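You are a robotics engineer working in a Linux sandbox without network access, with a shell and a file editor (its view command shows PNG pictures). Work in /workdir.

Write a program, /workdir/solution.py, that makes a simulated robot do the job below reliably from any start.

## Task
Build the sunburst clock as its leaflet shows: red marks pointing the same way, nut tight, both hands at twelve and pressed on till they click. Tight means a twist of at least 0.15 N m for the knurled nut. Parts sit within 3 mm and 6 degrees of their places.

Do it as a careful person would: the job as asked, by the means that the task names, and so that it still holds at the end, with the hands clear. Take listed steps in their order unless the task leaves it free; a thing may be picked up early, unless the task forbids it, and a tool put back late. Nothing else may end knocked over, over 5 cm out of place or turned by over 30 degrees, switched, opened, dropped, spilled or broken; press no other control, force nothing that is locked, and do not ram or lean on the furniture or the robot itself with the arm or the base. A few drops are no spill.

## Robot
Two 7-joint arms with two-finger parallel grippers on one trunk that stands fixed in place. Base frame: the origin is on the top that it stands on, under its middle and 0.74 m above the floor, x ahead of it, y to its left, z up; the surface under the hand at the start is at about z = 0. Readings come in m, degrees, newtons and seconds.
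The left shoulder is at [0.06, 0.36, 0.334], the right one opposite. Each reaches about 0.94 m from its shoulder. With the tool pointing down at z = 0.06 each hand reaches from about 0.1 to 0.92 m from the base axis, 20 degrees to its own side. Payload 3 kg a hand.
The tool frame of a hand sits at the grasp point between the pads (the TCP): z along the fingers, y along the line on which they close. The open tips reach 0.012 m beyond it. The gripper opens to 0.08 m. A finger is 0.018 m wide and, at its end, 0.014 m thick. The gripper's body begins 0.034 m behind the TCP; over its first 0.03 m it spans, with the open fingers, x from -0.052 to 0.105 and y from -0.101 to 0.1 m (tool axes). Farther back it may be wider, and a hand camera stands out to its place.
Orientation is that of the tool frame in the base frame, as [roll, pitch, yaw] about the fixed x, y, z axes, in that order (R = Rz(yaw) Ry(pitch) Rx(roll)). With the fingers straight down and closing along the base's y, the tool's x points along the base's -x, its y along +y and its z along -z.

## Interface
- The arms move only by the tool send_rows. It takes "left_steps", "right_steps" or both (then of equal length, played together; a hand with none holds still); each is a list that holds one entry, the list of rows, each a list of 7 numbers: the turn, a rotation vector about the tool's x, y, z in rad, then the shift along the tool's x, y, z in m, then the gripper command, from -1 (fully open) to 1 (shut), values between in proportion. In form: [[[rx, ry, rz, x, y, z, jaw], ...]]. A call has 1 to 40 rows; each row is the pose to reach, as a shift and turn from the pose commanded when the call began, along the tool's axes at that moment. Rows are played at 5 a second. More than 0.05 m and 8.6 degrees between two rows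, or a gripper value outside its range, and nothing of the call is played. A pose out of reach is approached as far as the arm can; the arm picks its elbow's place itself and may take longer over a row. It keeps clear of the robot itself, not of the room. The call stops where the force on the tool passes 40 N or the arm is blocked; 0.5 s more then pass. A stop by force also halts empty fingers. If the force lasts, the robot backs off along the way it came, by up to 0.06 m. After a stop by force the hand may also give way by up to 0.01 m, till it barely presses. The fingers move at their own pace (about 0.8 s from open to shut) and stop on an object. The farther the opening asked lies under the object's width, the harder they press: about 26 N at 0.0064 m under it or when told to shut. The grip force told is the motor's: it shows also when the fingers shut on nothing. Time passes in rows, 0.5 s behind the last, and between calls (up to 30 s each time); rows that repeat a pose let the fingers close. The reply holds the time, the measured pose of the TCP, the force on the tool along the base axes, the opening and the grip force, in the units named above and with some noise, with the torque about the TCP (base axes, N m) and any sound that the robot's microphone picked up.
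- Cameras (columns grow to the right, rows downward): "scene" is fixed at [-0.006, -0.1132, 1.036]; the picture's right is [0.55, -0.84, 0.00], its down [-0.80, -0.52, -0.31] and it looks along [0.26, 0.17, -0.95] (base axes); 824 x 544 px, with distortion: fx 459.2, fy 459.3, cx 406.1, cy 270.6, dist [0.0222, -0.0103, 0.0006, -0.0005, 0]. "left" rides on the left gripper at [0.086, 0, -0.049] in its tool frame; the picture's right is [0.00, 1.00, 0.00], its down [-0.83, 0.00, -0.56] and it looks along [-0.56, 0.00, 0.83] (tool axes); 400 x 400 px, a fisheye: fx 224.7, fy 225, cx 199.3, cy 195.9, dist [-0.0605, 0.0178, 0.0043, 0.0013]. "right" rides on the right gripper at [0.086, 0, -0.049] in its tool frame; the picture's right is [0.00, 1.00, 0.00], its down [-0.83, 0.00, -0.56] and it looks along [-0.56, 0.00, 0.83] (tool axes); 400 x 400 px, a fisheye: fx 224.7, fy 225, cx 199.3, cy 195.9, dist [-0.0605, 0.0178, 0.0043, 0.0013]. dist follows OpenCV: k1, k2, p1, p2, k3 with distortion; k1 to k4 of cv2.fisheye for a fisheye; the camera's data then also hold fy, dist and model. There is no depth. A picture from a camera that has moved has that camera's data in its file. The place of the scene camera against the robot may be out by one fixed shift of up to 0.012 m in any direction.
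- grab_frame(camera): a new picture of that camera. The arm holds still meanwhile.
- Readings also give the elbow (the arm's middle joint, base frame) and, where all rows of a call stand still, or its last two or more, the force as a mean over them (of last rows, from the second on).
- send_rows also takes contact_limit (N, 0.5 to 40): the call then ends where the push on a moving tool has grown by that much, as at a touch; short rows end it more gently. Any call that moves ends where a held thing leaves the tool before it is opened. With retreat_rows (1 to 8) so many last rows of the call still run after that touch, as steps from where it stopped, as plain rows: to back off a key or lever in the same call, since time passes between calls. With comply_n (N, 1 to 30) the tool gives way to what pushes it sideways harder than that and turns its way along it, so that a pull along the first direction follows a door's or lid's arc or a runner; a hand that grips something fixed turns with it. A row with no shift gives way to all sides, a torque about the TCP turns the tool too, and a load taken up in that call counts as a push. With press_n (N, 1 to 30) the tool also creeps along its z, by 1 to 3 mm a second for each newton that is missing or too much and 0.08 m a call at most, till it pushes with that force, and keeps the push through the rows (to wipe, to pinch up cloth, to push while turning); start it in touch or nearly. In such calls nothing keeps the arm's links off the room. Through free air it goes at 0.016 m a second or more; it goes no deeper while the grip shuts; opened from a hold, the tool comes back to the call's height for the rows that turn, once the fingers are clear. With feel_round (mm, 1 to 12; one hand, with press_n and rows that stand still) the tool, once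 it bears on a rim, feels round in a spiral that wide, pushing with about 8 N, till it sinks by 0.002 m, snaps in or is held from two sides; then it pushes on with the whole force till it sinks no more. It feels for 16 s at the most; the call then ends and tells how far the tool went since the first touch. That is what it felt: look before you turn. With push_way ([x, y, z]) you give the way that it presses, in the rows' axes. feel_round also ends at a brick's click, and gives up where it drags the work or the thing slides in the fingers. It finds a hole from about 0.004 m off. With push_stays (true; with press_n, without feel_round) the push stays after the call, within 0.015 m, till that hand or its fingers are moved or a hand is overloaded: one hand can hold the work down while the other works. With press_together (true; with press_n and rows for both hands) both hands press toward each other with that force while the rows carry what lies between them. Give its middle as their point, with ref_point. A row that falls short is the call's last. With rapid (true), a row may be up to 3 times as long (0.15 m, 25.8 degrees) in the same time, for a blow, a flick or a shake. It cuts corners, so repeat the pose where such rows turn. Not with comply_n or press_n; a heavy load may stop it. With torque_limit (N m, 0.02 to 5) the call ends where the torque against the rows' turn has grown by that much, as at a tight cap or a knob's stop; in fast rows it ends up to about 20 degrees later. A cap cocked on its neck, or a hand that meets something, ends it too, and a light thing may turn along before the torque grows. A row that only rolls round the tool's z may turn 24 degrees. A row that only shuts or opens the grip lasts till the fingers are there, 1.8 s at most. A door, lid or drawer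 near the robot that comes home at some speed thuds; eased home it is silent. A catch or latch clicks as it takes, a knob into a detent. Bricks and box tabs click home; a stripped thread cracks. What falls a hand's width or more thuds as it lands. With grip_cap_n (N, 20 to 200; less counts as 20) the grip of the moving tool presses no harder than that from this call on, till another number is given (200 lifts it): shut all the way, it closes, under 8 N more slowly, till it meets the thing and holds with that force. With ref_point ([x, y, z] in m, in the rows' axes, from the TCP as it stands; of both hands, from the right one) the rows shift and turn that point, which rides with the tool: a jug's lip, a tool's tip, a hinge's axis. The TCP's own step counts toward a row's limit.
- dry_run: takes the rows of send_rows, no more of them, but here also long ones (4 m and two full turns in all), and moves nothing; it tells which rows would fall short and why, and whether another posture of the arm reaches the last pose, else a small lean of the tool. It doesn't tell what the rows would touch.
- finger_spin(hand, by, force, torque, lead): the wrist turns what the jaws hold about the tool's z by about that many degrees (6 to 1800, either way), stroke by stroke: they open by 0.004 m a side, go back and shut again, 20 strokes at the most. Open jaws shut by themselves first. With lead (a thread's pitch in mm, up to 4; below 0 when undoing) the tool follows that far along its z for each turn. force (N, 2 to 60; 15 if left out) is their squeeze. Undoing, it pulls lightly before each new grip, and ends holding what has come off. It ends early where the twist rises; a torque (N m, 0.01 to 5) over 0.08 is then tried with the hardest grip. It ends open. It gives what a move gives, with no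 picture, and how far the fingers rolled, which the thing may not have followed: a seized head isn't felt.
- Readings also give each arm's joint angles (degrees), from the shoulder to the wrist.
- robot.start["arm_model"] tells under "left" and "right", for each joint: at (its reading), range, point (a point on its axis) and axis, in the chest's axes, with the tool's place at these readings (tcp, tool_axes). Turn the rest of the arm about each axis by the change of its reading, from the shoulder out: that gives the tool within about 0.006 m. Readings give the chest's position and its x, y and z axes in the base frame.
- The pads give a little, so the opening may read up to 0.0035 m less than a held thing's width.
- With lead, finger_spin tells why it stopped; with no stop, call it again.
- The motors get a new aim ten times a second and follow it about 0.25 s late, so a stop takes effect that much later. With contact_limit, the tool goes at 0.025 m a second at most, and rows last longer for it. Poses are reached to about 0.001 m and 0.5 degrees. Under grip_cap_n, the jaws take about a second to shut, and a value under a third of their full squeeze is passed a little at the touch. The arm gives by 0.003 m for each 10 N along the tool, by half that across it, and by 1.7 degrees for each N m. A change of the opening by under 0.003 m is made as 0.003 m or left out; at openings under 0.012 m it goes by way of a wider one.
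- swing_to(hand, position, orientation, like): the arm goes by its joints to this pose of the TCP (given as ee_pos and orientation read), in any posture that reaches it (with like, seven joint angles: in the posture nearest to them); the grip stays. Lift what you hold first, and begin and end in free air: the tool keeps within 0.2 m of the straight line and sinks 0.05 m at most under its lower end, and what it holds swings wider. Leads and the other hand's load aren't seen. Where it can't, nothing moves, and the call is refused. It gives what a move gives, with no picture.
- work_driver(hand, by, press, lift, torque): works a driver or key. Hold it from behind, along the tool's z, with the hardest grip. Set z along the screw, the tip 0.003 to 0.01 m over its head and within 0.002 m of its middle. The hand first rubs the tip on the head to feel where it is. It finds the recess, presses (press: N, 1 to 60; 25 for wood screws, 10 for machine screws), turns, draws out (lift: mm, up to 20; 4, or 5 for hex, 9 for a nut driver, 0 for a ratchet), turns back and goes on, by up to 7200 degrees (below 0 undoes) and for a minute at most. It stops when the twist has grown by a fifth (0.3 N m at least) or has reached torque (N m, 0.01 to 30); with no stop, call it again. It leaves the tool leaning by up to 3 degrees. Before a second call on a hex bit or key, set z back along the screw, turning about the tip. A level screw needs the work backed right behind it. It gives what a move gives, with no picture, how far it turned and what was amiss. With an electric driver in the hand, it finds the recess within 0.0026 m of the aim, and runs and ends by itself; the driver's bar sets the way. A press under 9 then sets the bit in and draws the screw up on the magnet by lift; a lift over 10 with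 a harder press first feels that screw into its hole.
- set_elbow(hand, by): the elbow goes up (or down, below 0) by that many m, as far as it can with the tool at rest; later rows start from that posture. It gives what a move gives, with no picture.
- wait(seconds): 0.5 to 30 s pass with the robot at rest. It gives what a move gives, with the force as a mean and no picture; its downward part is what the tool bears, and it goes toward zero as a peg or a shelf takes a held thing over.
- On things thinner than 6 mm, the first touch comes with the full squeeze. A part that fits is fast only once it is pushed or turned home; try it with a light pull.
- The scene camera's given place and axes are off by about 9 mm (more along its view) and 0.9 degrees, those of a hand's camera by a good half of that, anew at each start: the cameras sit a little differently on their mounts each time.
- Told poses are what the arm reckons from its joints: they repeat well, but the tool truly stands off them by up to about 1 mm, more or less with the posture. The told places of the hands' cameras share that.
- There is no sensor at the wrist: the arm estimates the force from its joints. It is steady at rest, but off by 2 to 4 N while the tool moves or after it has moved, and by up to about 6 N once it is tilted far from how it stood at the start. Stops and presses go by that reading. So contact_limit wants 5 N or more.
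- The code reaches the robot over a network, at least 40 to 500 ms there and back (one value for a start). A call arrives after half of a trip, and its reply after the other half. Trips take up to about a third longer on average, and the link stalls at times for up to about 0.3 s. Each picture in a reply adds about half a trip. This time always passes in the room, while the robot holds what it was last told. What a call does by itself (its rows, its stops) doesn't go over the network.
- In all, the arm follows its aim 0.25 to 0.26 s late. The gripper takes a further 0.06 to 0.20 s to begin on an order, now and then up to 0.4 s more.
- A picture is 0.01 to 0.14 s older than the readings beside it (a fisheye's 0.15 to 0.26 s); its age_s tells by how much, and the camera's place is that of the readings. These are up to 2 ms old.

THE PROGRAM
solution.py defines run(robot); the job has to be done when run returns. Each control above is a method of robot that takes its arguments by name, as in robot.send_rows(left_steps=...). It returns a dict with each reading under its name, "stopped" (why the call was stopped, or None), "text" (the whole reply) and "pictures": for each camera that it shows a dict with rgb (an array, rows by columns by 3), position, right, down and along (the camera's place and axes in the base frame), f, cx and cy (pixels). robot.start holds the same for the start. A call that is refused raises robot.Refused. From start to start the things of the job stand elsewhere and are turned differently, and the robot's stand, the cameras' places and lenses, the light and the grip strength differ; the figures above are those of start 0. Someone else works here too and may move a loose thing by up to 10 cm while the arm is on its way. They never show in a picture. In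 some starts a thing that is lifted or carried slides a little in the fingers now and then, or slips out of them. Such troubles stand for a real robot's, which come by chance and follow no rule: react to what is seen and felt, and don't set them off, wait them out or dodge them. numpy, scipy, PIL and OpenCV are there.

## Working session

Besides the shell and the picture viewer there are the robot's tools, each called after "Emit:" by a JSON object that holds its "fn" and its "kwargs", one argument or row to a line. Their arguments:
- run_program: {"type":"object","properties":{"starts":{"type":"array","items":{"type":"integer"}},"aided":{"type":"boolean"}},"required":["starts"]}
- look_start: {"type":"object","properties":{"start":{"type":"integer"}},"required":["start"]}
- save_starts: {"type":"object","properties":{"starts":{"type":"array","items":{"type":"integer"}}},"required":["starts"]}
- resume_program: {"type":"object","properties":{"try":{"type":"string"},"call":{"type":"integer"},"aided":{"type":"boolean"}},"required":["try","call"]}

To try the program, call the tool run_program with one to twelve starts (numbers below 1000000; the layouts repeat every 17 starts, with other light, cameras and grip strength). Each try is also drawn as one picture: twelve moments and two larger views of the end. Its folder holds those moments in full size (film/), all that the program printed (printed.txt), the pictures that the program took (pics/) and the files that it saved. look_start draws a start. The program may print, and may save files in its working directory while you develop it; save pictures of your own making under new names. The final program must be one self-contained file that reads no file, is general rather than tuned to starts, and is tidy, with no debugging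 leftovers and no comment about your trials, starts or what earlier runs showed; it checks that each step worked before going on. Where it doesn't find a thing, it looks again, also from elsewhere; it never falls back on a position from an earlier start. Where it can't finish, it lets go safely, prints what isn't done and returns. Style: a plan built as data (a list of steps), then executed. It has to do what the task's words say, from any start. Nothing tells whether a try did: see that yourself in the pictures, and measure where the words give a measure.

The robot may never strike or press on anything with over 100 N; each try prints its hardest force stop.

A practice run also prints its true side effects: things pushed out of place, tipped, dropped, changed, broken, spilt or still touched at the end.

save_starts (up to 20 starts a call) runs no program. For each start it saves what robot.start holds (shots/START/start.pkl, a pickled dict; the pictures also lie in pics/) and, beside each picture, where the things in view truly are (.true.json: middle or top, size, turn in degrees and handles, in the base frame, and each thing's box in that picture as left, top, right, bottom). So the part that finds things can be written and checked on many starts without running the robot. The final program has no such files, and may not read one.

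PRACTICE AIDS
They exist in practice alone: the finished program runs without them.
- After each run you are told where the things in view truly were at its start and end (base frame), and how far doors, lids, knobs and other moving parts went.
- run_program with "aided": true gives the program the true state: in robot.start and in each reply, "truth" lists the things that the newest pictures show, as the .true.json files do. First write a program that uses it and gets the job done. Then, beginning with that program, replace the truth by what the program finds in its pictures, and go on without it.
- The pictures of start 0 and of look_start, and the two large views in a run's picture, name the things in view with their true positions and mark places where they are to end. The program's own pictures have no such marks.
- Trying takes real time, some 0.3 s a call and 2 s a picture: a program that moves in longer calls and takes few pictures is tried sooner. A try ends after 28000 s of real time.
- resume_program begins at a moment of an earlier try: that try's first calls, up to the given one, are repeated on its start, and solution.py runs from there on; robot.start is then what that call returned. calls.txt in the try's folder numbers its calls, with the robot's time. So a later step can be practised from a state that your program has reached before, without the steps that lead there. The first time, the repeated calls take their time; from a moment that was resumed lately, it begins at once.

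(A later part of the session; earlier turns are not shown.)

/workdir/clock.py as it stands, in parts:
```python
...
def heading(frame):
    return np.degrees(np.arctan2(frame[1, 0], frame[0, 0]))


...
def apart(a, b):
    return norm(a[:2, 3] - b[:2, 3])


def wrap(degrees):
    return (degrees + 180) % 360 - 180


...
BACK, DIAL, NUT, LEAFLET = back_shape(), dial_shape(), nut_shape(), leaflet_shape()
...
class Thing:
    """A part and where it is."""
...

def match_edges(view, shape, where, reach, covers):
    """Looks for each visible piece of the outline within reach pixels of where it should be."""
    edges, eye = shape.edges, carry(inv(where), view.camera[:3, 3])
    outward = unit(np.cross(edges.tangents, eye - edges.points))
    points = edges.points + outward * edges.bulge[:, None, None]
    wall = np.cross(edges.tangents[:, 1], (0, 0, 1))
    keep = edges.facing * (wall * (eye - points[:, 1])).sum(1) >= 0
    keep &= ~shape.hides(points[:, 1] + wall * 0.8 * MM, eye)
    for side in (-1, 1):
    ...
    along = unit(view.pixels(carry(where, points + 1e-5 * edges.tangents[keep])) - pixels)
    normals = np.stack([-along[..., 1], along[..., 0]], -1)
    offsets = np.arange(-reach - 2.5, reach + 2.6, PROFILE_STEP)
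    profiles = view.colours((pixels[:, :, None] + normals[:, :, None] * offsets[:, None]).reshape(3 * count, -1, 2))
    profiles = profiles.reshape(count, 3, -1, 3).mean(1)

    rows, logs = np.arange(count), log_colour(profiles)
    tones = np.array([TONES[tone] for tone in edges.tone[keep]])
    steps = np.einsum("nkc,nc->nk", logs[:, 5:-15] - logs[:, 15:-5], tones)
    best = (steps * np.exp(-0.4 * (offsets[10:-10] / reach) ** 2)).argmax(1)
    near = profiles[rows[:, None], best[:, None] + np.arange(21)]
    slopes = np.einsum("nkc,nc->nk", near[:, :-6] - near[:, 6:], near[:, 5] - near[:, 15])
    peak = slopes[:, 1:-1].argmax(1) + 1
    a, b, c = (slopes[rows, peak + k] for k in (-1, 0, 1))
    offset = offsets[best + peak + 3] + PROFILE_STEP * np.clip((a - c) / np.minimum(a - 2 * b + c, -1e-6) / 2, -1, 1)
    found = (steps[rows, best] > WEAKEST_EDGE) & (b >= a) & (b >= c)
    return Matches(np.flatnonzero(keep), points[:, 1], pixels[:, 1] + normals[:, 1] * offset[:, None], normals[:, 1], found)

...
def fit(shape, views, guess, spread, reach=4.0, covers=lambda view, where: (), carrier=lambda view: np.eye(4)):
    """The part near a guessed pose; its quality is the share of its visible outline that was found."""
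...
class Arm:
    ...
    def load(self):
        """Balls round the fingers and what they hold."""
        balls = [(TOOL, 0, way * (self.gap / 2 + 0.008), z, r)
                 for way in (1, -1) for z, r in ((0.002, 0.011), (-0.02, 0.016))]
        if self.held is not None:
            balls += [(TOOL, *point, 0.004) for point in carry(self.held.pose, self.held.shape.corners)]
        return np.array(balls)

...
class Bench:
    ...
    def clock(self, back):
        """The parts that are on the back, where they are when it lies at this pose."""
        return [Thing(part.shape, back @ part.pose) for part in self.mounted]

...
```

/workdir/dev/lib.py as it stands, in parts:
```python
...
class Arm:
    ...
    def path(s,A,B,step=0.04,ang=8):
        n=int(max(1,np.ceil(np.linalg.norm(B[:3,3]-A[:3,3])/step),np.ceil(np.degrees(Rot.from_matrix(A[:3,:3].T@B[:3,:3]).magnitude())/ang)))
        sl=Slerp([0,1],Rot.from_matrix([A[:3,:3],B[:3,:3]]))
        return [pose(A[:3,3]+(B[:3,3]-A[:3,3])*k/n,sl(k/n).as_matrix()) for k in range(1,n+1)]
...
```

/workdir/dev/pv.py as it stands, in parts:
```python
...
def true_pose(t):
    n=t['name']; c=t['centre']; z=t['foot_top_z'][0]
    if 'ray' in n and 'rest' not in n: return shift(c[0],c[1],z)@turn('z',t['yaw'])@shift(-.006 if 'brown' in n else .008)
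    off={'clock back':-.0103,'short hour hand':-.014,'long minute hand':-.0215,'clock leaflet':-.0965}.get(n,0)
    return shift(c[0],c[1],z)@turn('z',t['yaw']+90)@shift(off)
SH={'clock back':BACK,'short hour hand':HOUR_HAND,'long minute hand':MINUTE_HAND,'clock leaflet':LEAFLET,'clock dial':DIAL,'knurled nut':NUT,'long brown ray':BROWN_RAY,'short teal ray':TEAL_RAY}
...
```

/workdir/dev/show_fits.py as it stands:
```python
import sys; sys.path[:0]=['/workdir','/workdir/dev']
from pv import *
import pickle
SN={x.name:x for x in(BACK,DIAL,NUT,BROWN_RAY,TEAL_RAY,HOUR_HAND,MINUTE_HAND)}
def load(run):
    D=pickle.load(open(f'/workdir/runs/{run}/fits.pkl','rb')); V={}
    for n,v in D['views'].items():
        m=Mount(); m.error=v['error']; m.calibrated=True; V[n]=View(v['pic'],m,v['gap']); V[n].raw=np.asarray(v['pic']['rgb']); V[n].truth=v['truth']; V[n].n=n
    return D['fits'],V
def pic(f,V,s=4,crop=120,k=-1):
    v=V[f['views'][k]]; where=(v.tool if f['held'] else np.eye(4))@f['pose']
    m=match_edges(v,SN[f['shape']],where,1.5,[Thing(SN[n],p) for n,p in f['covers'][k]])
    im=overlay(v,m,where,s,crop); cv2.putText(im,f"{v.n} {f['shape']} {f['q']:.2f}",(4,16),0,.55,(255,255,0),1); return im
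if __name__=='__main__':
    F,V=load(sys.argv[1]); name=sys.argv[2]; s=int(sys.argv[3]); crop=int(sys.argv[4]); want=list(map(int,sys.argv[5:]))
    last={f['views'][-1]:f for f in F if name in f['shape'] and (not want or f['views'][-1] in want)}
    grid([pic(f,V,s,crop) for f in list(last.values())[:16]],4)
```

```bash
cd /workdir; grep -E "^==|choice|brown" runs/048_start23/log.txt | grep -v "seek " | cut -c1-170 | head -70; grep -B12 -A6 "passed its limit" runs/048_start21/log.txt | cut -c1-220
```

```text
== 0 parts found call 0 t=0 real=0
== 1 long brown ray at 12 call 50 t=59.3 real=242
choice ('left', 'cost 1.4 drawback 0.0 yaw 180 tilt 0 x 0 open 32 parked -50.0', array([ 19.,   8., -20., 156.,  10.,  16.,  93.]), array([457.29, 384.  ,   9.63]))
   fit#55 recognise long brown ray q=0.69 n=90 d=[ 0.33 -1.16  0.55 -0.01 -0.18 -0.19] at=[458.34 384.6   10.18]
   fit#55 recognise long brown ray q=0.69 n=90 d=[ 0.7   0.29  0.57 -0.01 -0.18 -1.31] at=[458.34 384.61  10.21]
   fit#55 recognise long brown ray q=0.42 n=90 d=[-2.27  0.77  0.21 -0.02 -0.    0.56] at=[454.4  398.39   9.84]
   fit#58 approach long brown ray q=0.49 n=90 d=[-0.17  0.01  0.29 -0.02 -0.25  0.02] at=[458.37 384.43  10.47]
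choice ('left', 'cost 1.2 drawback 0.0 yaw 180 tilt 0 x 0 open 32 parked -50.0', array([ 18.,   8., -20., 156.,  10.,  17.,  93.]), array([458.34, 384.6 ,  10.18]))
   fit#63 recognise long brown ray q=0.64 n=90 d=[-0.63  0.03  0.43  0.   -0.15  0.04] at=[458.45 383.98  10.61]
   fit#63 recognise long brown ray q=0.64 n=90 d=[ 0.81 -0.33  0.44 -0.   -0.15 -1.28] at=[458.45 383.97  10.62]
   fit#63 recognise long brown ray q=0.38 n=90 d=[-2.68 -0.04  0.17 -0.04  0.03  2.84] at=[454.66 397.69  10.35]
   fit#67 approach long brown ray q=0.51 n=90 d=[ 0.43  0.1   0.1  -0.01 -0.11 -0.06] at=[458.26 384.37  10.71]
   fit#67 take long brown ray q=0.56 n=180 d=[-0.29 -0.06  0.19 -0.01 -0.03  0.03] at=[458.39 384.1   10.9 ]
   fit#71 take long brown ray q=0.40 n=84 d=[-0.11  0.4  -0.06 -0.   -0.04  0.43] at=[458.03 383.9   10.84]
   fit#71 recognise long brown ray q=0.42 n=84 d=[ 0.25  0.38 -0.38 -0.01 -0.21  0.41] at=[457.96 384.26  10.52]
   fit#71 recognise long brown ray q=0.39 n=84 d=[ 1.7  -0.   -0.37 -0.01 -0.19 -0.88] at=[457.95 384.24  10.53]
   fit#71 recognise long brown ray q=0.29 n=51 d=[ 0.99  0.88 -0.11  0.    0.01 -1.09] at=[481.76 383.78  10.79]
   fit#71 take long brown ray q=0.40 n=84 d=[-0.37  0.03 -0.05 -0.   -0.07  0.02] at=[458.02 383.9   10.84]
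   fit#76 fit_held long brown ray q=0.80 n=84 d=[ 0.05  0.03 -0.41  0.12  0.28 -0.12] at=[ 0.13  0.22 14.28]
   fit#79 fit_held long brown ray q=0.81 n=84 d=[ 0.18  0.02 -0.19  0.04 -0.29 -0.07] at=[-0.04  0.24 14.48]
   fit#91 seen_on_clock long brown ray q=0.76 n=90 d=[ 0.69 -0.17 -1.11  0.09 -0.63 -0.2 ] at=[428.52 103.99  17.04]
   on clock long brown ray 0.0 []
== 2 long brown ray at 4 call 91 t=135.0 real=289
choice ('left', 'cost 3.7 drawback 0.0 yaw 180 tilt 0 x 0 open 32 parked -50.0', array([104.,  33., -84., 166.,  74.,  35.,  51.]), array([365.32, 364.73,   9.67]))
   fit#98 recognise long brown ray q=0.77 n=90 d=[-0.46 -0.6   0.37 -0.01  0.04  0.14] at=[365.99 364.41  10.03]
   fit#98 recognise long brown ray q=0.76 n=90 d=[-0.45 -0.59  0.31 -0.01  0.05 -0.65] at=[365.99 364.42   9.98]
   fit#98 recognise long brown ray q=0.27 n=90 d=[-1.14 -1.46  0.15 -0.08 -0.08  2.96] at=[362.15 377.56   9.82]
   fit#101 approach long brown ray q=0.57 n=90 d=[ 0.6   0.01 -0.06 -0.   -0.06 -0.09] at=[365.86 364.99   9.97]
   fit#101 take long brown ray q=0.64 n=180 d=[-0.58 -0.03  0.43 -0.03  0.21  0.09] at=[366.01 364.42  10.4 ]
   fit#105 take long brown ray q=0.33 n=84 d=[ 0.07  0.24 -0.02 -0.01  0.17 -0.13] at=[365.76 364.44  10.38]
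   fit#105 recognise long brown ray q=0.29 n=84 d=[ 0.4   0.24 -0.28 -0.01 -0.   -0.18] at=[365.69 364.76  10.12]
   fit#105 recognise long brown ray q=0.35 n=84 d=[ 1.71 -0.02 -0.18 -0.    0.1  -0.8 ] at=[365.66 364.6   10.23]
   fit#105 recognise long brown ray q=0.29 n=51 d=[ 0.2   0.37  0.1   0.01 -0.02 -0.06] at=[385.19 364.69  10.51]
   fit#105 take long brown ray q=0.35 n=84 d=[-0.17 -0.05 -0.02 -0.01  0.18 -0.01] at=[365.75 364.44  10.38]
choice ('right', 'cost 4.8 drawback 0.0 yaw 180 tilt 0 x 0 open 32 parked -50.0', array([ 58.,  65.,  17.,  53., -17.,  63., -29.]), array([366.01, 364.42,  10.4 ]))
   fit#121 recognise long brown ray q=0.72 n=90 d=[ 0.36 -0.38  0.35 -0.   -0.1   0.25] at=[366.31 364.86  10.75]
   fit#121 recognise long brown ray q=0.69 n=90 d=[ 0.38 -0.37  0.31 -0.01 -0.11 -0.38] at=[366.28 364.88  10.71]
   fit#121 recognise long brown ray q=0.32 n=90 d=[-2.41 -1.19  0.11  0.    0.    3.78] at=[362.86 378.55  10.51]
   fit#125 approach long brown ray q=0.41 n=90 d=[ 0.3  -1.11  0.51 -0.01 -0.11 -0.14] at=[367.33 365.39  11.26]
choice ('right', 'cost 3.5 drawback 0.0 yaw 180 tilt 0 x 0 open 32 parked -50.0', array([ 58.,  66.,  18.,  53., -18.,  64., -29.]), array([366.31, 364.86,  10.75]))
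   fit#130 recognise long brown ray q=0.76 n=90 d=[-0.22  0.13  0.44  0.   -0.09  0.09] at=[366.23 364.62  11.19]
   fit#130 recognise long brown ray q=0.76 n=90 d=[-0.21  0.13  0.44  0.   -0.09 -0.3 ] at=[366.23 364.62  11.19]
   fit#130 recognise long brown ray q=0.32 n=90 d=[-1.78 -0.29 -0.2  -0.01 -0.05  1.79] at=[362.6  378.52  10.55]
   fit#133 approach long brown ray q=0.39 n=90 d=[ 0.07  0.44  0.01  0.   -0.02  0.14] at=[365.79 364.59  11.2 ]
choice ('right', 'cost 3.5 drawback 0.0 yaw 180 tilt 0 x 0 open 32 parked -50.0', array([ 58.,  66.,  18.,  53., -18.,  64., -29.]), array([366.23, 364.62,  11.19]))
   fit#138 recognise long brown ray q=0.76 n=90 d=[-0.27  0.08  0.13 -0.   -0.08  0.04] at=[366.21 364.34  11.31]
   fit#138 recognise long brown ray q=0.76 n=90 d=[-0.27  0.08  0.13 -0.   -0.08 -0.26] at=[366.21 364.34  11.31]
   fit#138 recognise long brown ray q=0.22 n=83 d=[-0.23  0.61 -0.03 -0.01 -0.01  0.68] at=[350.83 358.1   11.16]
   fit#141 approach long brown ray q=0.46 n=90 d=[ 0.29  0.   -0.25 -0.01 -0.03 -0.21] at=[366.15 364.62  11.06]
choice ('right', 'cost 3.5 drawback 0.0 yaw 180 tilt 0 x 0 open 32 parked -50.0', array([ 58.,  66.,  18.,  53., -18.,  63., -29.]), array([366.21, 364.34,  11.31]))
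   fit#146 recognise long brown ray q=0.69 n=90 d=[ 0.39  0.03  0.24  0.   -0.11 -0.1 ] at=[366.1  364.71  11.56]
   fit#146 recognise long brown ray q=0.71 n=90 d=[ 0.37  0.02  0.28  0.   -0.1  -0.36] at=[366.11 364.69  11.6 ]
   fit#146 recognise long brown ray q=0.31 n=90 d=[ 5.99  0.04  0.07 -0.   -0.09 -1.08] at=[367.86 358.17  11.38]
   fit#149 approach long brown ray q=0.51 n=90 d=[-0.23  0.07 -0.29 -0.    0.01 -0.14] at=[366.1  364.45  11.31]
   fit#149 take long brown ray q=0.57 n=180 d=[ 0.33 -0.   -0.21  0.   -0.24  0.04] at=[366.03 364.77  11.1 ]
   fit#153 take long brown ray q=0.37 n=84 d=[-0.27  0.04  0.01  0.01  0.02  0.25] at=[366.05 364.5   11.11]
   fit#153 recognise long brown ray q=0.37 n=84 d=[-0.35  0.02  0.08  0.01  0.05  0.25] at=[366.09 364.42  11.18]
   fit#153 recognise long brown ray q=0.37 n=84 d=[ 1.13 -0.28  0.06  0.01  0.06 -0.2 ] at=[366.06 364.43  11.16]
   fit#153 recognise long brown ray q=0.27 n=55 d=[ 1.79 -0.78 -0.19 -0.03  0.12 -0.76] at=[341.2  350.04  10.91]
   fit#153 take long brown ray q=0.37 n=84 d=[0.06 0.02 0.01 0.01 0.03 0.01] at=[366.05 364.48  11.11]
choice ('right', 'cost 5.1 drawback 0.0 yaw 180 tilt 0 x 0 open 32 parked 45.0', array([ 65.,  52.,  10.,  77., -11.,  52., -21.]), array([273.43, 345.33,   9.57]))
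   fit#163 recognise long brown ray q=0.80 n=90 d=[ 0.11 -1.12  1.2  -0.   -0.2   0.4 ] at=[274.51 345.63  10.77]
   fit#163 recognise long brown ray q=0.78 n=90 d=[ 0.36  0.35  1.22 -0.01 -0.19 -0.12] at=[274.52 345.62  10.78]
   fit#163 recognise long brown ray q=0.24 n=82 d=[-1.06 -0.56  0.02 -0.    0.04  0.69] at=[291.77 345.69   9.59]
   fit#166 approach long brown ray q=0.43 n=90 d=[-0.44  0.4  -0.03  0.02 -0.06  0.56] at=[274.2  345.13  10.74]
choice ('right', 'cost 5.0 drawback 0.0 yaw 180 tilt 0 x 0 open 32 parked 45.0', array([ 65.,  52.,  11.,  77., -11.,  52., -21.]), array([274.51, 345.63,  10.77]))
   fit#171 recognise long brown ray q=0.74 n=90 d=[-0.48 -0.06  0.42 -0.01 -0.04  0.09] at=[274.66 345.17  11.19]
   fit#171 recognise long brown ray q=0.76 n=90 d=[ 1.05 -0.33  0.37 -0.01 -0.05 -0.03] at=[274.65 345.22  11.14]
   fit#171 recognise long brown ray q=0.27 n=82 d=[-0.26 -0.88  0.01  0.01  0.   -1.51] at=[291.85 345.23  10.78]
   fit#174 approach long brown ray q=0.39 n=90 d=[-0.03  0.32 -0.34  0.01 -0.07  0.28] at=[274.34 345.13  10.8 ]
   offset [ 0.38  0.26  0.72 -0.02  0.09  0.37]
   offset [ 0.38  0.26  0.72 -0.02  0.09  0.37]
   fit#259 see_back clock back q=0.86 n=221 d=[ 0.12  0.26  0.02 -0.03 -0.04 -0.06] at=[303.06   6.89   0.7 ]
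   fit#259 seen_on_clock dial q=0.93 n=135 d=[ 0.16 -0.03  0.56 -0.16 -0.01  0.31] at=[302.99   6.72  27.26]
   on clock dial 0.0 []
== 8 nut on its thread call 259 t=357.2 real=461
choice ('left', 'cost 3.2 drawback 0.0 yaw -75 tilt 0 x 0 open 37 parked -50.0', array([  39.,   25.,   42.,  139.,  -39.,   27., -141.]), array([  89.64, -114.92,    0.25]))
   fit#268 recognise nut q=0.95 n=37 d=[-0.57 -0.12 -0.5  -0.06 -0.03 -0.  ] at=[  89.07 -115.04   -0.24]
   fit#268 recognise nut q=0.92 n=37 d=[-0.56  1.35 -0.47 -0.06 -0.03 -0.  ] at=[  89.08 -115.07   -0.22]
 #269 approach l {'contact_limit': 8.0} z=29.2 F=[0.3, -0.8, 1.5] T=0.29 gap=0.0352/0.1 
   fit#271 approach nut q=0.86 n=37 d=[0.02 0.09 0.24 0.07 0.04 0.  ] at=[  89.09 -114.94    0.  ]
 #272 feel_height l {'contact_limit': 7.0} z=16.1 F=[-0.5, -1.3, 2.9] T=0.29 gap=0.0352/0.1 
 #273 feel_height l {'contact_limit': 6.0} z=12.5 F=[0.3, -1.2, 2.2] T=0.25 gap=0.0382/0.0 ['stopped in row 9 (left hand): the force on the tool passed its limit at 40 N (the readings are from after the ']
 #274 feel_height l {'press_n': 4} z=12.4 F=[0.1, -0.4, 3.1] T=0.25 gap=0.0382/0.2 
   fit#271 take nut q=0.88 n=74 d=[ 0.06 -0.22  0.    0.    0.    0.01] at=[  89.16 -115.17    0.11]
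 #276 close_on l {'contact_limit': 7.0} z=13.5 F=[-0.2, -0.9, 1.2] T=0.17 gap=0.0382/0.0 
   fit#279 take nut q=0.97 n=33 d=[0.24 0.5  0.   0.16 0.03 0.  ] at=[  89.4  -114.67    0.11]
   fit#284 fit_held nut q=0.94 n=34 d=[ 0.12  0.07  0.    0.19  0.11 -0.  ] at=[-0.9  -0.27 12.83]
   fit#284 see_back clock back q=0.83 n=270 d=[ 1.4  -0.91 -1.15 -0.15  0.06  0.09] at=[302.     5.59  -0.45]
```

```bash
cd /workdir; python3 dev/show_fits.py 048_start23 brown 2 200 55 58 71 98 101 105 121 125 153 163 166 91
```

```text
(no output)
```

View /workdir/dev/v.png

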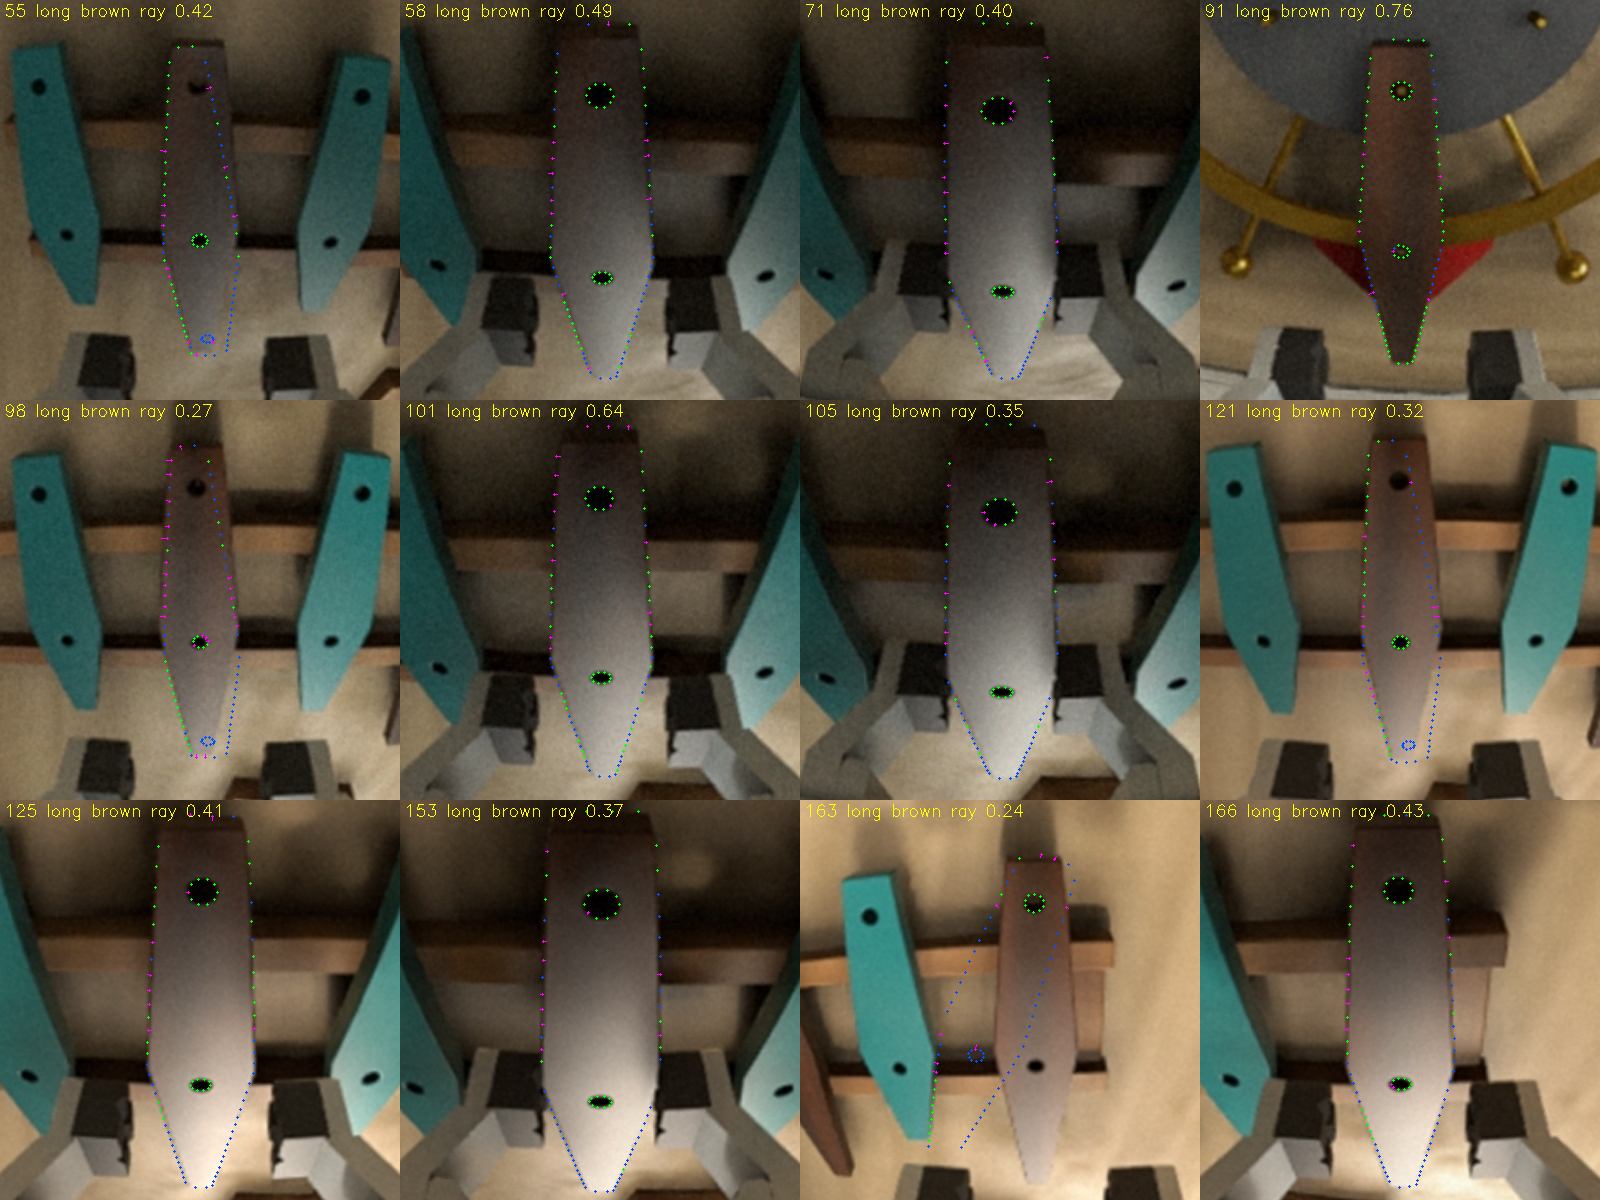

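```bash
cd /workdir; ls runs/*/fits.pkl | tr '\n' ' '; cat > dev/t16.py <<'EOF'
import sys; sys.path[:0]=['/workdir','/workdir/dev']
from show_fits import *
import clock,inspect,collections,random
src=inspect.getsource(clock.match_edges)
def variant(code):
    s=src.replace('''    steps = np.einsum("nkc,nc->nk", logs[:, 5:-15] - logs[:, 15:-5], tones)\n''','''    contrast = logs[:, 5:-15] - logs[:, 15:-5]\n    steps = np.einsum("nkc,nc->nk", contrast, tones)\n    '''+code+'\n')
    ns=dict(vars(clock)); exec(s,ns); return ns['match_edges']
VAR={'old':variant('pass'),
 'max.25':variant('steps=np.maximum(steps,.25*norm(contrast,axis=2))'),
 'max.4':variant('steps=np.maximum(steps,.4*norm(contrast,axis=2))'),
 'weak.4':variant('steps=np.where(steps.max(1,keepdims=True)<.14,np.maximum(steps,.4*norm(contrast,axis=2)),steps)'),
 'sum':variant('steps=np.maximum(steps,0)*.8+.25*norm(contrast,axis=2)-.02')}
NAMES={v.name:k for k,v in SH.items()}
rows=[]; random.seed(0)
for run in sys.argv[1:]:
    F,V=load(run)
    for f in F:
        if f['who'] in('seen_on_clock',) and 'hand' in f['shape'] and f['q']<.7: continue
        if f['shape']=='clock back' and random.random()<.8: continue
        if f['shape']=='leaflet': continue
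        vs=[V[n] for n in f['views']]; v=vs[-1]; shape=SN[f['shape']]
        T=[true_pose(t) for w in vs for t in w.truth or [] if t['name']==NAMES[f['shape']]]
        where=(v.tool if f['held'] else np.eye(4))@f['pose']
        e=min([(apart(where,t)*1e3+(0 if shape is NUT else abs(wrap(heading(where)-heading(t)))*.7)) for t in T],default=99)
        label='true' if e<5.5 else 'false' if e>12 else None
        if not label: continue
        cov=dict(zip(f['views'],f['covers'])); out=[]
        for name,m in VAR.items():
            clock.match_edges=m
            t=clock.fit(shape,vs,f['guess'],f['spread'],f['reach'],lambda w,p:[Thing(SN[n],q) for n,q in cov[w.n]],(lambda w:w.tool) if f['held'] else (lambda w:np.eye(4)))
            out.append((t.quality,norm((t.pose-f['pose'])[:3,3])*1e3))
        rows.append((run,f['shape'],f['who'],label,f['views'][-1],np.array(out)))
pickle.dump((list(VAR),rows),open('dev/t16.pkl','wb'))
G=collections.defaultdict(list)
for r in rows: G[r[1],'seek' if r[2]=='seek' else 'near',r[3]].append(r[5])
print(list(VAR))
for k in sorted(G):
    a=np.array(G[k]); p=(2,15,50) if k[2]=='true' else (98,85,50)
    print(k,len(a),*[np.percentile(a[:,i,0],p) for i in range(len(VAR))],'shift',np.percentile(a[:,1:,1],90,axis=0) if k[2]=='true' else '')
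EOF
time python3 dev/t16.py 048_start23 048_start18 048_start21 048_start28 036_start17 036_start22 036_start18
```

```text
runs/007_start8/fits.pkl runs/008_start8/fits.pkl runs/009_start8/fits.pkl runs/013_start8/fits.pkl runs/014_start8/fits.pkl runs/015_start11/fits.pkl runs/015_start5/fits.pkl runs/015_start7/fits.pkl runs/021_start7/fits.pkl runs/022_start7/fits.pkl runs/023_start4/fits.pkl runs/023_start5/fits.pkl runs/030_start4/fits.pkl runs/032_start5/fits.pkl runs/034_start5/fits.pkl runs/036_start17/fits.pkl runs/036_start18/fits.pkl runs/036_start21/fits.pkl runs/036_start22/fits.pkl runs/042_start17/fits.pkl runs/042_start18/fits.pkl runs/048_start18/fits.pkl runs/048_start21/fits.pkl runs/048_start23/fits.pkl runs/048_start28/fits.pkl ['old', 'max.25', 'max.4', 'weak.4', 'sum']
('clock back', 'near', 'false') 2 [0.14 0.14 0.12] [0.2  0.19 0.17] [0.24 0.23 0.21] [0.22 0.21 0.2 ] [0.19 0.18 0.17] shift 
('clock back', 'near', 'true') 86 [0.77 0.8  0.87] [0.79 0.82 0.88] [0.78 0.8  0.88] [0.79 0.81 0.88] [0.79 0.81 0.88] shift [0.04 0.05 0.03 0.06]
('dial', 'near', 'true') 48 [0.83 0.91 0.94] [0.83 0.92 0.94] [0.85 0.92 0.94] [0.84 0.92 0.94] [0.84 0.91 0.94] shift [0.03 0.03 0.02 0.04]
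('dial', 'seek', 'true') 7 [0.81 0.83 0.85] [0.81 0.82 0.84] [0.78 0.8  0.86] [0.8  0.81 0.84] [0.81 0.83 0.85] shift [0.12 0.31 0.08 0.08]
('hour hand', 'near', 'false') 54 [0.58 0.52 0.37] [0.6  0.53 0.43] [0.6  0.54 0.43] [0.58 0.53 0.43] [0.6  0.53 0.43] shift 
('hour hand', 'near', 'true') 101 [0.73 0.77 0.85] [0.45 0.79 0.9 ] [0.41 0.76 0.89] [0.39 0.77 0.9 ] [0.39 0.78 0.9 ] shift [0.18 0.26 0.19 0.22]
('hour hand', 'seek', 'false') 8 [0.53 0.51 0.48] [0.56 0.56 0.53] [0.59 0.57 0.54] [0.56 0.56 0.53] [0.56 0.55 0.51] shift 
('hour hand', 'seek', 'true') 7 [0.63 0.68 0.78] [0.61 0.69 0.79] [0.61 0.71 0.79] [0.63 0.71 0.79] [0.61 0.7  0.79] shift [0.14 0.2  0.14 0.12]
('long brown ray', 'near', 'false') 104 [0.43 0.37 0.26] [0.45 0.39 0.31] [0.54 0.43 0.34] [0.48 0.42 0.34] [0.44 0.4  0.3 ] shift 
('long brown ray', 'near', 'true') 410 [0.35 0.42 0.67] [0.46 0.6  0.75] [0.47 0.66 0.78] [0.48 0.67 0.76] [0.46 0.6  0.73] shift [0.49 0.63 0.5  0.44]
('long brown ray', 'seek', 'false') 11 [0.56 0.55 0.5 ] [0.59 0.56 0.54] [0.56 0.55 0.53] [0.6  0.57 0.55] [0.58 0.56 0.53] shift 
('long brown ray', 'seek', 'true') 21 [0.65 0.7  0.76] [0.72 0.74 0.79] [0.71 0.75 0.8 ] [0.69 0.73 0.79] [0.71 0.74 0.78] shift [0.2  0.24 0.13 0.17]
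('minute hand', 'near', 'false') 51 [0.82 0.58 0.32] [0.89 0.64 0.34] [0.91 0.6  0.34] [0.84 0.65 0.34] [0.84 0.6  0.34] shift 
('minute hand', 'near', 'true') 117 [0.32 0.55 0.85] [0.33 0.53 0.83] [0.35 0.49 0.83] [0.4  0.49 0.84] [0.39 0.5  0.82] shift [1.57 1.84 1.18 1.34]
('minute hand', 'seek', 'false') 10 [0.57 0.57 0.53] [0.58 0.57 0.54] [0.61 0.6  0.56] [0.61 0.59 0.54] [0.58 0.57 0.55] shift 
('minute hand', 'seek', 'true') 8 [0.58 0.69 0.77] [0.61 0.73 0.79] [0.63 0.73 0.8 ] [0.63 0.74 0.8 ] [0.61 0.73 0.8 ] shift [0.2  0.17 0.12 0.12]
('nut', 'near', 'true') 346 [0.08 0.14 0.84] [0.11 0.19 0.83] [0.14 0.22 0.81] [0.14 0.24 0.81] [0.11 0.21 0.84] shift [2.11 2.33 2.22 2.11]
('nut', 'seek', 'false') 2 [0.59 0.57 0.53] [0.62 0.6  0.55] [0.62 0.6  0.55] [0.65 0.62 0.57] [0.62 0.6  0.54] shift 
('nut', 'seek', 'true') 7 [0.8  0.82 0.92] [0.84 0.87 0.92] [0.85 0.86 0.91] [0.81 0.86 0.92] [0.82 0.85 0.9 ] shift [0.13 0.15 0.1  0.1 ]
('short teal ray', 'near', 'false') 31 [0.31 0.28 0.24] [0.34 0.27 0.24] [0.32 0.29 0.25] [0.34 0.28 0.25] [0.31 0.27 0.25] shift 
('short teal ray', 'near', 'true') 288 [0.47 0.82 0.93] [0.45 0.82 0.93] [0.44 0.82 0.93] [0.45 0.82 0.93] [0.43 0.84 0.93] shift [0.07 0.1  0.04 0.11]
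('short teal ray', 'seek', 'false') 11 [0.52 0.5  0.47] [0.52 0.51 0.49] [0.53 0.51 0.47] [0.53 0.5  0.48] [0.52 0.52 0.48] shift 
('short teal ray', 'seek', 'true') 21 [0.66 0.71 0.81] [0.66 0.71 0.81] [0.65 0.71 0.8 ] [0.65 0.71 0.81] [0.65 0.7  0.81] shift [0.1  0.27 0.15 0.13]
real	4m3.583s
user	4m0.704s
sys	0m0.809s
```

```bash
cd /workdir && wc -l src/*.py && cat src/c_view.py
```

```text
   81 src/a_geom.py
  164 src/b_shapes.py
  240 src/c_view.py
  297 src/d_kin.py
  164 src/e_arm.py
  245 src/f_bench.py
  293 src/g_grip.py
  367 src/h_job.py
   32 src/i_plan.py
 1883 total
# ---------------------------------------------------------------- pictures

CAMERA = pose((0.086, 0, -0.049), np.array([[0, -0.8267, -0.5626], [1, 0, 0], [0, -0.5626, 0.8267]]))
PICTURE_RADIUS = 226


class Mount:
    """How a hand camera truly sits, against the place that is told for it."""

    def __init__(self):
        self.error = np.eye(4)
        self.calibrated = False


def camera_at(place, yaw, tilt):
    """The tool pose that puts the camera at this place."""
    return shift(*place) @ downward(yaw, tilt) @ shift(*-CAMERA[:3, 3])


def camera_on(target, distance, yaw, tilt):
    """The tool pose that has the target in the middle of the picture."""
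    return camera_at(target - distance * (downward(yaw, tilt) @ CAMERA)[:3, 2], yaw, tilt)


def unit(vectors):
    return vectors / np.maximum(norm(vectors, axis=-1, keepdims=True), 1e-12)


def log_colour(colours):
    return np.log(np.maximum(colours, 0) + 10)


def gripper_boxes(gap):
    """Lowest and highest corners, in the tool's frame, of the boxes that cover the gripper."""
    boxes = [[(-0.05, -0.11, -0.2), (0.031, 0.11, -0.033)]]
    for way, (wide, thick, low, high) in product((1, -1), ((0.01, 0.016, -0.02, 0.0125), (0.012, 0.03, -0.04, -0.01))):
        boxes.append(np.sort([(-wide, way * (gap / 2 + 0.001), low), (wide, way * (gap / 2 + thick), high)], 0))
    return np.array(boxes)


class View:
    """One picture of a hand camera."""

    def __init__(self, picture, mount, gap, held=None):
        self.mount, self.gap, self.held = mount, gap, held
        axes = np.stack([picture["right"], picture["down"], picture["along"]], 1)
        self.told = pose(picture["position"], Rotation.from_matrix(axes).as_matrix())
        self.tool = self.told @ inv(CAMERA)
        self.image = cv2.GaussianBlur(np.asarray(picture["rgb"], np.float32), (0, 0), 0.6)
        self.centre = np.array([picture["cx"], picture["cy"]])
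        self.focal = np.array([picture["f"], picture["fy"]])
        self.lens = [*picture["dist"][3::-1], 1.0]

    @property
    def camera(self):
        return self.told @ self.mount.error

    def pixels(self, points, camera=None):
        local = carry(inv(self.camera if camera is None else camera), points)
        angle = np.arctan2(norm(local[..., :2], axis=-1), local[..., 2])
        return self.centre + self.focal * unit(local[..., :2]) * (angle * np.polyval(self.lens, angle ** 2))[..., None]

    def colours(self, pixels):
        """The colours at a two-dimensional array of pixels."""
        return cv2.remap(self.image, pixels.astype(np.float32), None, cv2.INTER_CUBIC)

    def shows(self, points):
        """Which points lie within the picture and not behind the gripper."""
        pixels = self.pixels(points)
        seen = ((pixels > 4) & (pixels < np.array(self.image.shape[1::-1]) - 5)).all(-1)
        seen &= norm(pixels - self.centre, axis=-1) < PICTURE_RADIUS
        eye = carry(inv(self.tool), self.camera[:3, 3])
        sight = carry(inv(self.tool), points) - eye + 1e-9
        doubt = 0.0 if self.mount.calibrated else 0.006
        for low, high in gripper_boxes(self.gap):
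            a, b = (low - doubt - eye) / sight, (high + doubt - eye) / sight
            seen &= np.minimum(a, b).max(-1).clip(0) > np.maximum(a, b).min(-1).clip(None, 1)
        return seen


# ---------------------------------------------------------------- fitting an outline

PROFILE_STEP = 0.25
WEAKEST_EDGE = 0.07

# Pieces of the outline, their points in the part's frame, where each was seen, and its normal there.
Matches = namedtuple("Matches", "pieces points pixels normals found")


def match_edges(view, shape, where, reach, covers):
    """Looks for each visible piece of the outline within reach pixels of where it should be."""
    edges, eye = shape.edges, carry(inv(where), view.camera[:3, 3])
    outward = unit(np.cross(edges.tangents, eye - edges.points))
    points = edges.points + outward * edges.bulge[:, None, None]
    wall = np.cross(edges.tangents[:, 1], (0, 0, 1))
    keep = edges.facing * (wall * (eye - points[:, 1])).sum(1) >= 0
    keep &= ~shape.hides(points[:, 1] + wall * 0.8 * MM, eye)
    for side in (-1, 1):
        probes = carry(where, points[:, 1 + side] + outward[:, 1] * (side + 0.5) * 0.6 * MM)
        keep &= view.shows(probes)
        for cover in covers:
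            local, lens = carry(inv(cover.pose), probes), carry(inv(cover.pose), view.camera[:3, 3])
            keep &= ~cover.shape.hides(local, lens)
            if shape in HANDS and cover.shape in HANDS:
                # A black outline does not show in front of a black part either.
                beyond = lens + (local - lens) * lens[2] / (lens[2] - local[:, 2:])
                keep &= ~cover.shape.hides(beyond, lens) | (edges.tone != "black")
    points, count = points[keep], keep.sum()
    if not count:
        return Matches(np.zeros(0, int), np.zeros((0, 3)), np.zeros((0, 2)), np.zeros((0, 2)), np.zeros(0, bool))

    pixels = view.pixels(carry(where, points))
    along = unit(view.pixels(carry(where, points + 1e-5 * edges.tangents[keep])) - pixels)
    normals = np.stack([-along[..., 1], along[..., 0]], -1)
    offsets = np.arange(-reach - 2.5, reach + 2.6, PROFILE_STEP)
    profiles = view.colours((pixels[:, :, None] + normals[:, :, None] * offsets[:, None]).reshape(3 * count, -1, 2))
    profiles = profiles.reshape(count, 3, -1, 3).mean(1)

    rows, logs = np.arange(count), log_colour(profiles)
    tones = np.array([TONES[tone] for tone in edges.tone[keep]])
    steps = np.einsum("nkc,nc->nk", logs[:, 5:-15] - logs[:, 15:-5], tones)
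    best = (steps * np.exp(-0.4 * (offsets[10:-10] / reach) ** 2)).argmax(1)
    near = profiles[rows[:, None], best[:, None] + np.arange(21)]
    slopes = np.einsum("nkc,nc->nk", near[:, :-6] - near[:, 6:], near[:, 5] - near[:, 15])
    peak = slopes[:, 1:-1].argmax(1) + 1
    a, b, c = (slopes[rows, peak + k] for k in (-1, 0, 1))
    offset = offsets[best + peak + 3] + PROFILE_STEP * np.clip((a - c) / np.minimum(a - 2 * b + c, -1e-6) / 2, -1, 1)
    found = (steps[rows, best] > WEAKEST_EDGE) & (b >= a) & (b >= c)
    return Matches(np.flatnonzero(keep), points[:, 1], pixels[:, 1] + normals[:, 1] * offset[:, None], normals[:, 1], found)


def misfit(view, matches, where, camera=None):
    """How many pixels each edge that was found lies off the outline."""
    off = view.pixels(carry(where, matches.points), camera) - matches.pixels
    return (off * matches.normals).sum(1)[matches.found]


def settle(residuals, spread, start, scale):
    """Robust least squares for numbers that are expected within spread of zero."""
    x = np.array(start, float)
    for _ in range(4):
        off = residuals(x)
        rates = np.stack([residuals(x + 1e-6 * step) - off for step in np.eye(len(x))], 1) / 1e-6
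        weighted = rates.T / (scale ** 2 + off ** 2) / 2
        x -= np.linalg.solve(weighted @ rates + np.diag(spread ** -2.0), weighted @ off + x / spread ** 2)
    return x


def leeway(across, up, tilt, spin):
    """How far a pose may be off: across and up in mm, tilt and spin in degrees."""
    return np.r_[np.array([across, across, up]) * MM, np.radians([tilt, tilt, spin])]


def fit(shape, views, guess, spread, reach=4.0, covers=lambda view, where: (), carrier=lambda view: np.eye(4)):
    """The part near a guessed pose; its quality is the share of its visible outline that was found."""
    x = np.zeros(6)
    for span in [r for r in (12.0, 8.0, 6.0, 4.0, 3.0, 2.0, 1.5, 1.5) if r <= reach]:
        places = [carrier(view) @ guess for view in views]
        matches = [match_edges(view, shape, place @ twist(x), span, covers(view, place @ twist(x)))
                   for view, place in zip(views, places)]

        def residuals(change):
            moved = twist(change)
            return np.concatenate([misfit(v, m, p @ moved) for v, m, p in zip(views, matches, places)])

        x = settle(residuals, spread, x, span / 4)
    visible = sum(len(m.found) for m in matches)
    quality = (abs(residuals(x)) < 0.8).sum() / max(visible, len(shape.edges.bulge) / 6)
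    thing = Thing(shape, guess @ twist(x), quality)
    thing.matches = matches
    return thing


def calibrate(views, backs):
    """The mount's error and the back's pose that explain all views, and how many pixels the worst is off."""
    mount = views[0].mount
    first, x = level(backs[0].pose, 0.0), np.zeros(12)
    matches = [back.matches[0] for back in backs]

    def misfits(change):
        where = first @ twist(change[6:])
        return [misfit(view, m, where, view.told @ mount.error @ twist(change[:6])) for view, m in zip(views, matches)]

    for scale in (8.0, 2.0, 0.5, 0.4):
        x = settle(lambda change: np.concatenate(misfits(change)),
                   np.r_[leeway(8, 8, 1, 1), leeway(20, 1, 0.3, 3)], x, scale)
    return mount.error @ twist(x[:6]), first @ twist(x[6:]), max(np.median(abs(off)) for off in misfits(x))


# ---------------------------------------------------------------- searching the table

DIRECTIONS = 16
ROSE = np.array([(np.cos(a), np.sin(a)) for a in np.arange(DIRECTIONS) * 2 * np.pi / DIRECTIONS], np.float32)


def edge_evidence(view, grid, z, tone, facing):
    """For each direction and each place at height z: how much it looks like such an edge, and if it is seen."""
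    points = np.dstack([grid, np.full(grid.shape[:2], z)])
    pixels = view.pixels(points)
    shade = cv2.GaussianBlur(log_colour(view.colours(pixels)) @ np.float32(TONES[tone]), (0, 0), 0.8)
    slope = -np.dstack(np.gradient(shade))
    stretch = 1 / np.maximum(norm(np.gradient(pixels, axis=0), axis=2), 0.3).clip(None, 1)
    size = norm(slope, axis=2) + 1e-6
    strength = np.clip(size * stretch / 0.04 - 0.4, 0, 1)
    agreement = np.clip((slope @ ROSE.T) / size[..., None] * 5 - 3.8, 0, 1) * strength[..., None]
    agreement = cv2.blur(cv2.dilate(agreement.astype(np.float32), np.ones((3, 3))), (3, 3))
    seen = view.shows(points)[..., None] & (facing * ((view.camera[:2, 3] - grid) @ ROSE.T) >= 0)
    return np.moveaxis([(agreement - 0.35) * seen, seen], -1, 1).astype(np.float32)


def search(shape, views, centre, extent, z, cell, count, headings=None, vacant=lambda places: True):
    """The likeliest poses of a part that lies flat at height z, within extent of the centre."""
    edges = shape.edges
    pick = np.linspace(0, len(edges.bulge) - 1, min(len(edges.bulge), 160)).astype(int)
    outward = unit(np.cross(edges.tangents[pick, 1], (0, 0, 1)))
    points = edges.points[pick, 1] + outward * edges.bulge[pick, None]
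    layers = list(zip(np.round(points[:, 2] / (2 * cell)) * 2 * cell + z, edges.tone[pick], edges.facing[pick]))
    radius = norm(points[:, :2], axis=1).max()
    border, size = int(radius / cell) + 2, (np.broadcast_to(extent, 2) / cell).astype(int)
    grid = np.dstack(np.meshgrid(*(c + np.arange(-n - border, n + border + 1) * cell
                                   for c, n in zip(centre, size)), indexing="ij"))
    evidence = {}
    for layer in set(layers):
        votes, voters = sum(edge_evidence(view, grid, *layer) for view in views)
        evidence[layer] = votes / np.maximum(voters, 1) ** 0.75
    best, best_heading = np.full(2 * size + 1, -np.inf), np.zeros(2 * size + 1)
    for angle in np.arange(*(headings or (0, 360 / shape.symmetry)), np.degrees(2 * cell / radius)):
        cells = np.round(spun(points[:, :2], angle) / cell).astype(int) + border
        ways = (spun(outward[:, :2], angle) @ ROSE.T).argmax(1)
        score = np.zeros(best.shape, np.float32)
        for layer, (i, j), way in zip(layers, cells, ways):
            score += evidence[layer][way, i:i + best.shape[0], j:j + best.shape[1]]
        best_heading[score > best] = angle
        best = np.maximum(best, score)
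    grid = grid[border:-border, border:-border]
    peaks = np.argwhere((best > 0) & (best == cv2.dilate(best, np.ones((9, 9)))) & vacant(grid))
    peaks = peaks[np.argsort(-best[tuple(peaks.T)])][:count]
    return [shift(*grid[i, j], z) @ turn("z", best_heading[i, j]) for i, j in peaks]
```

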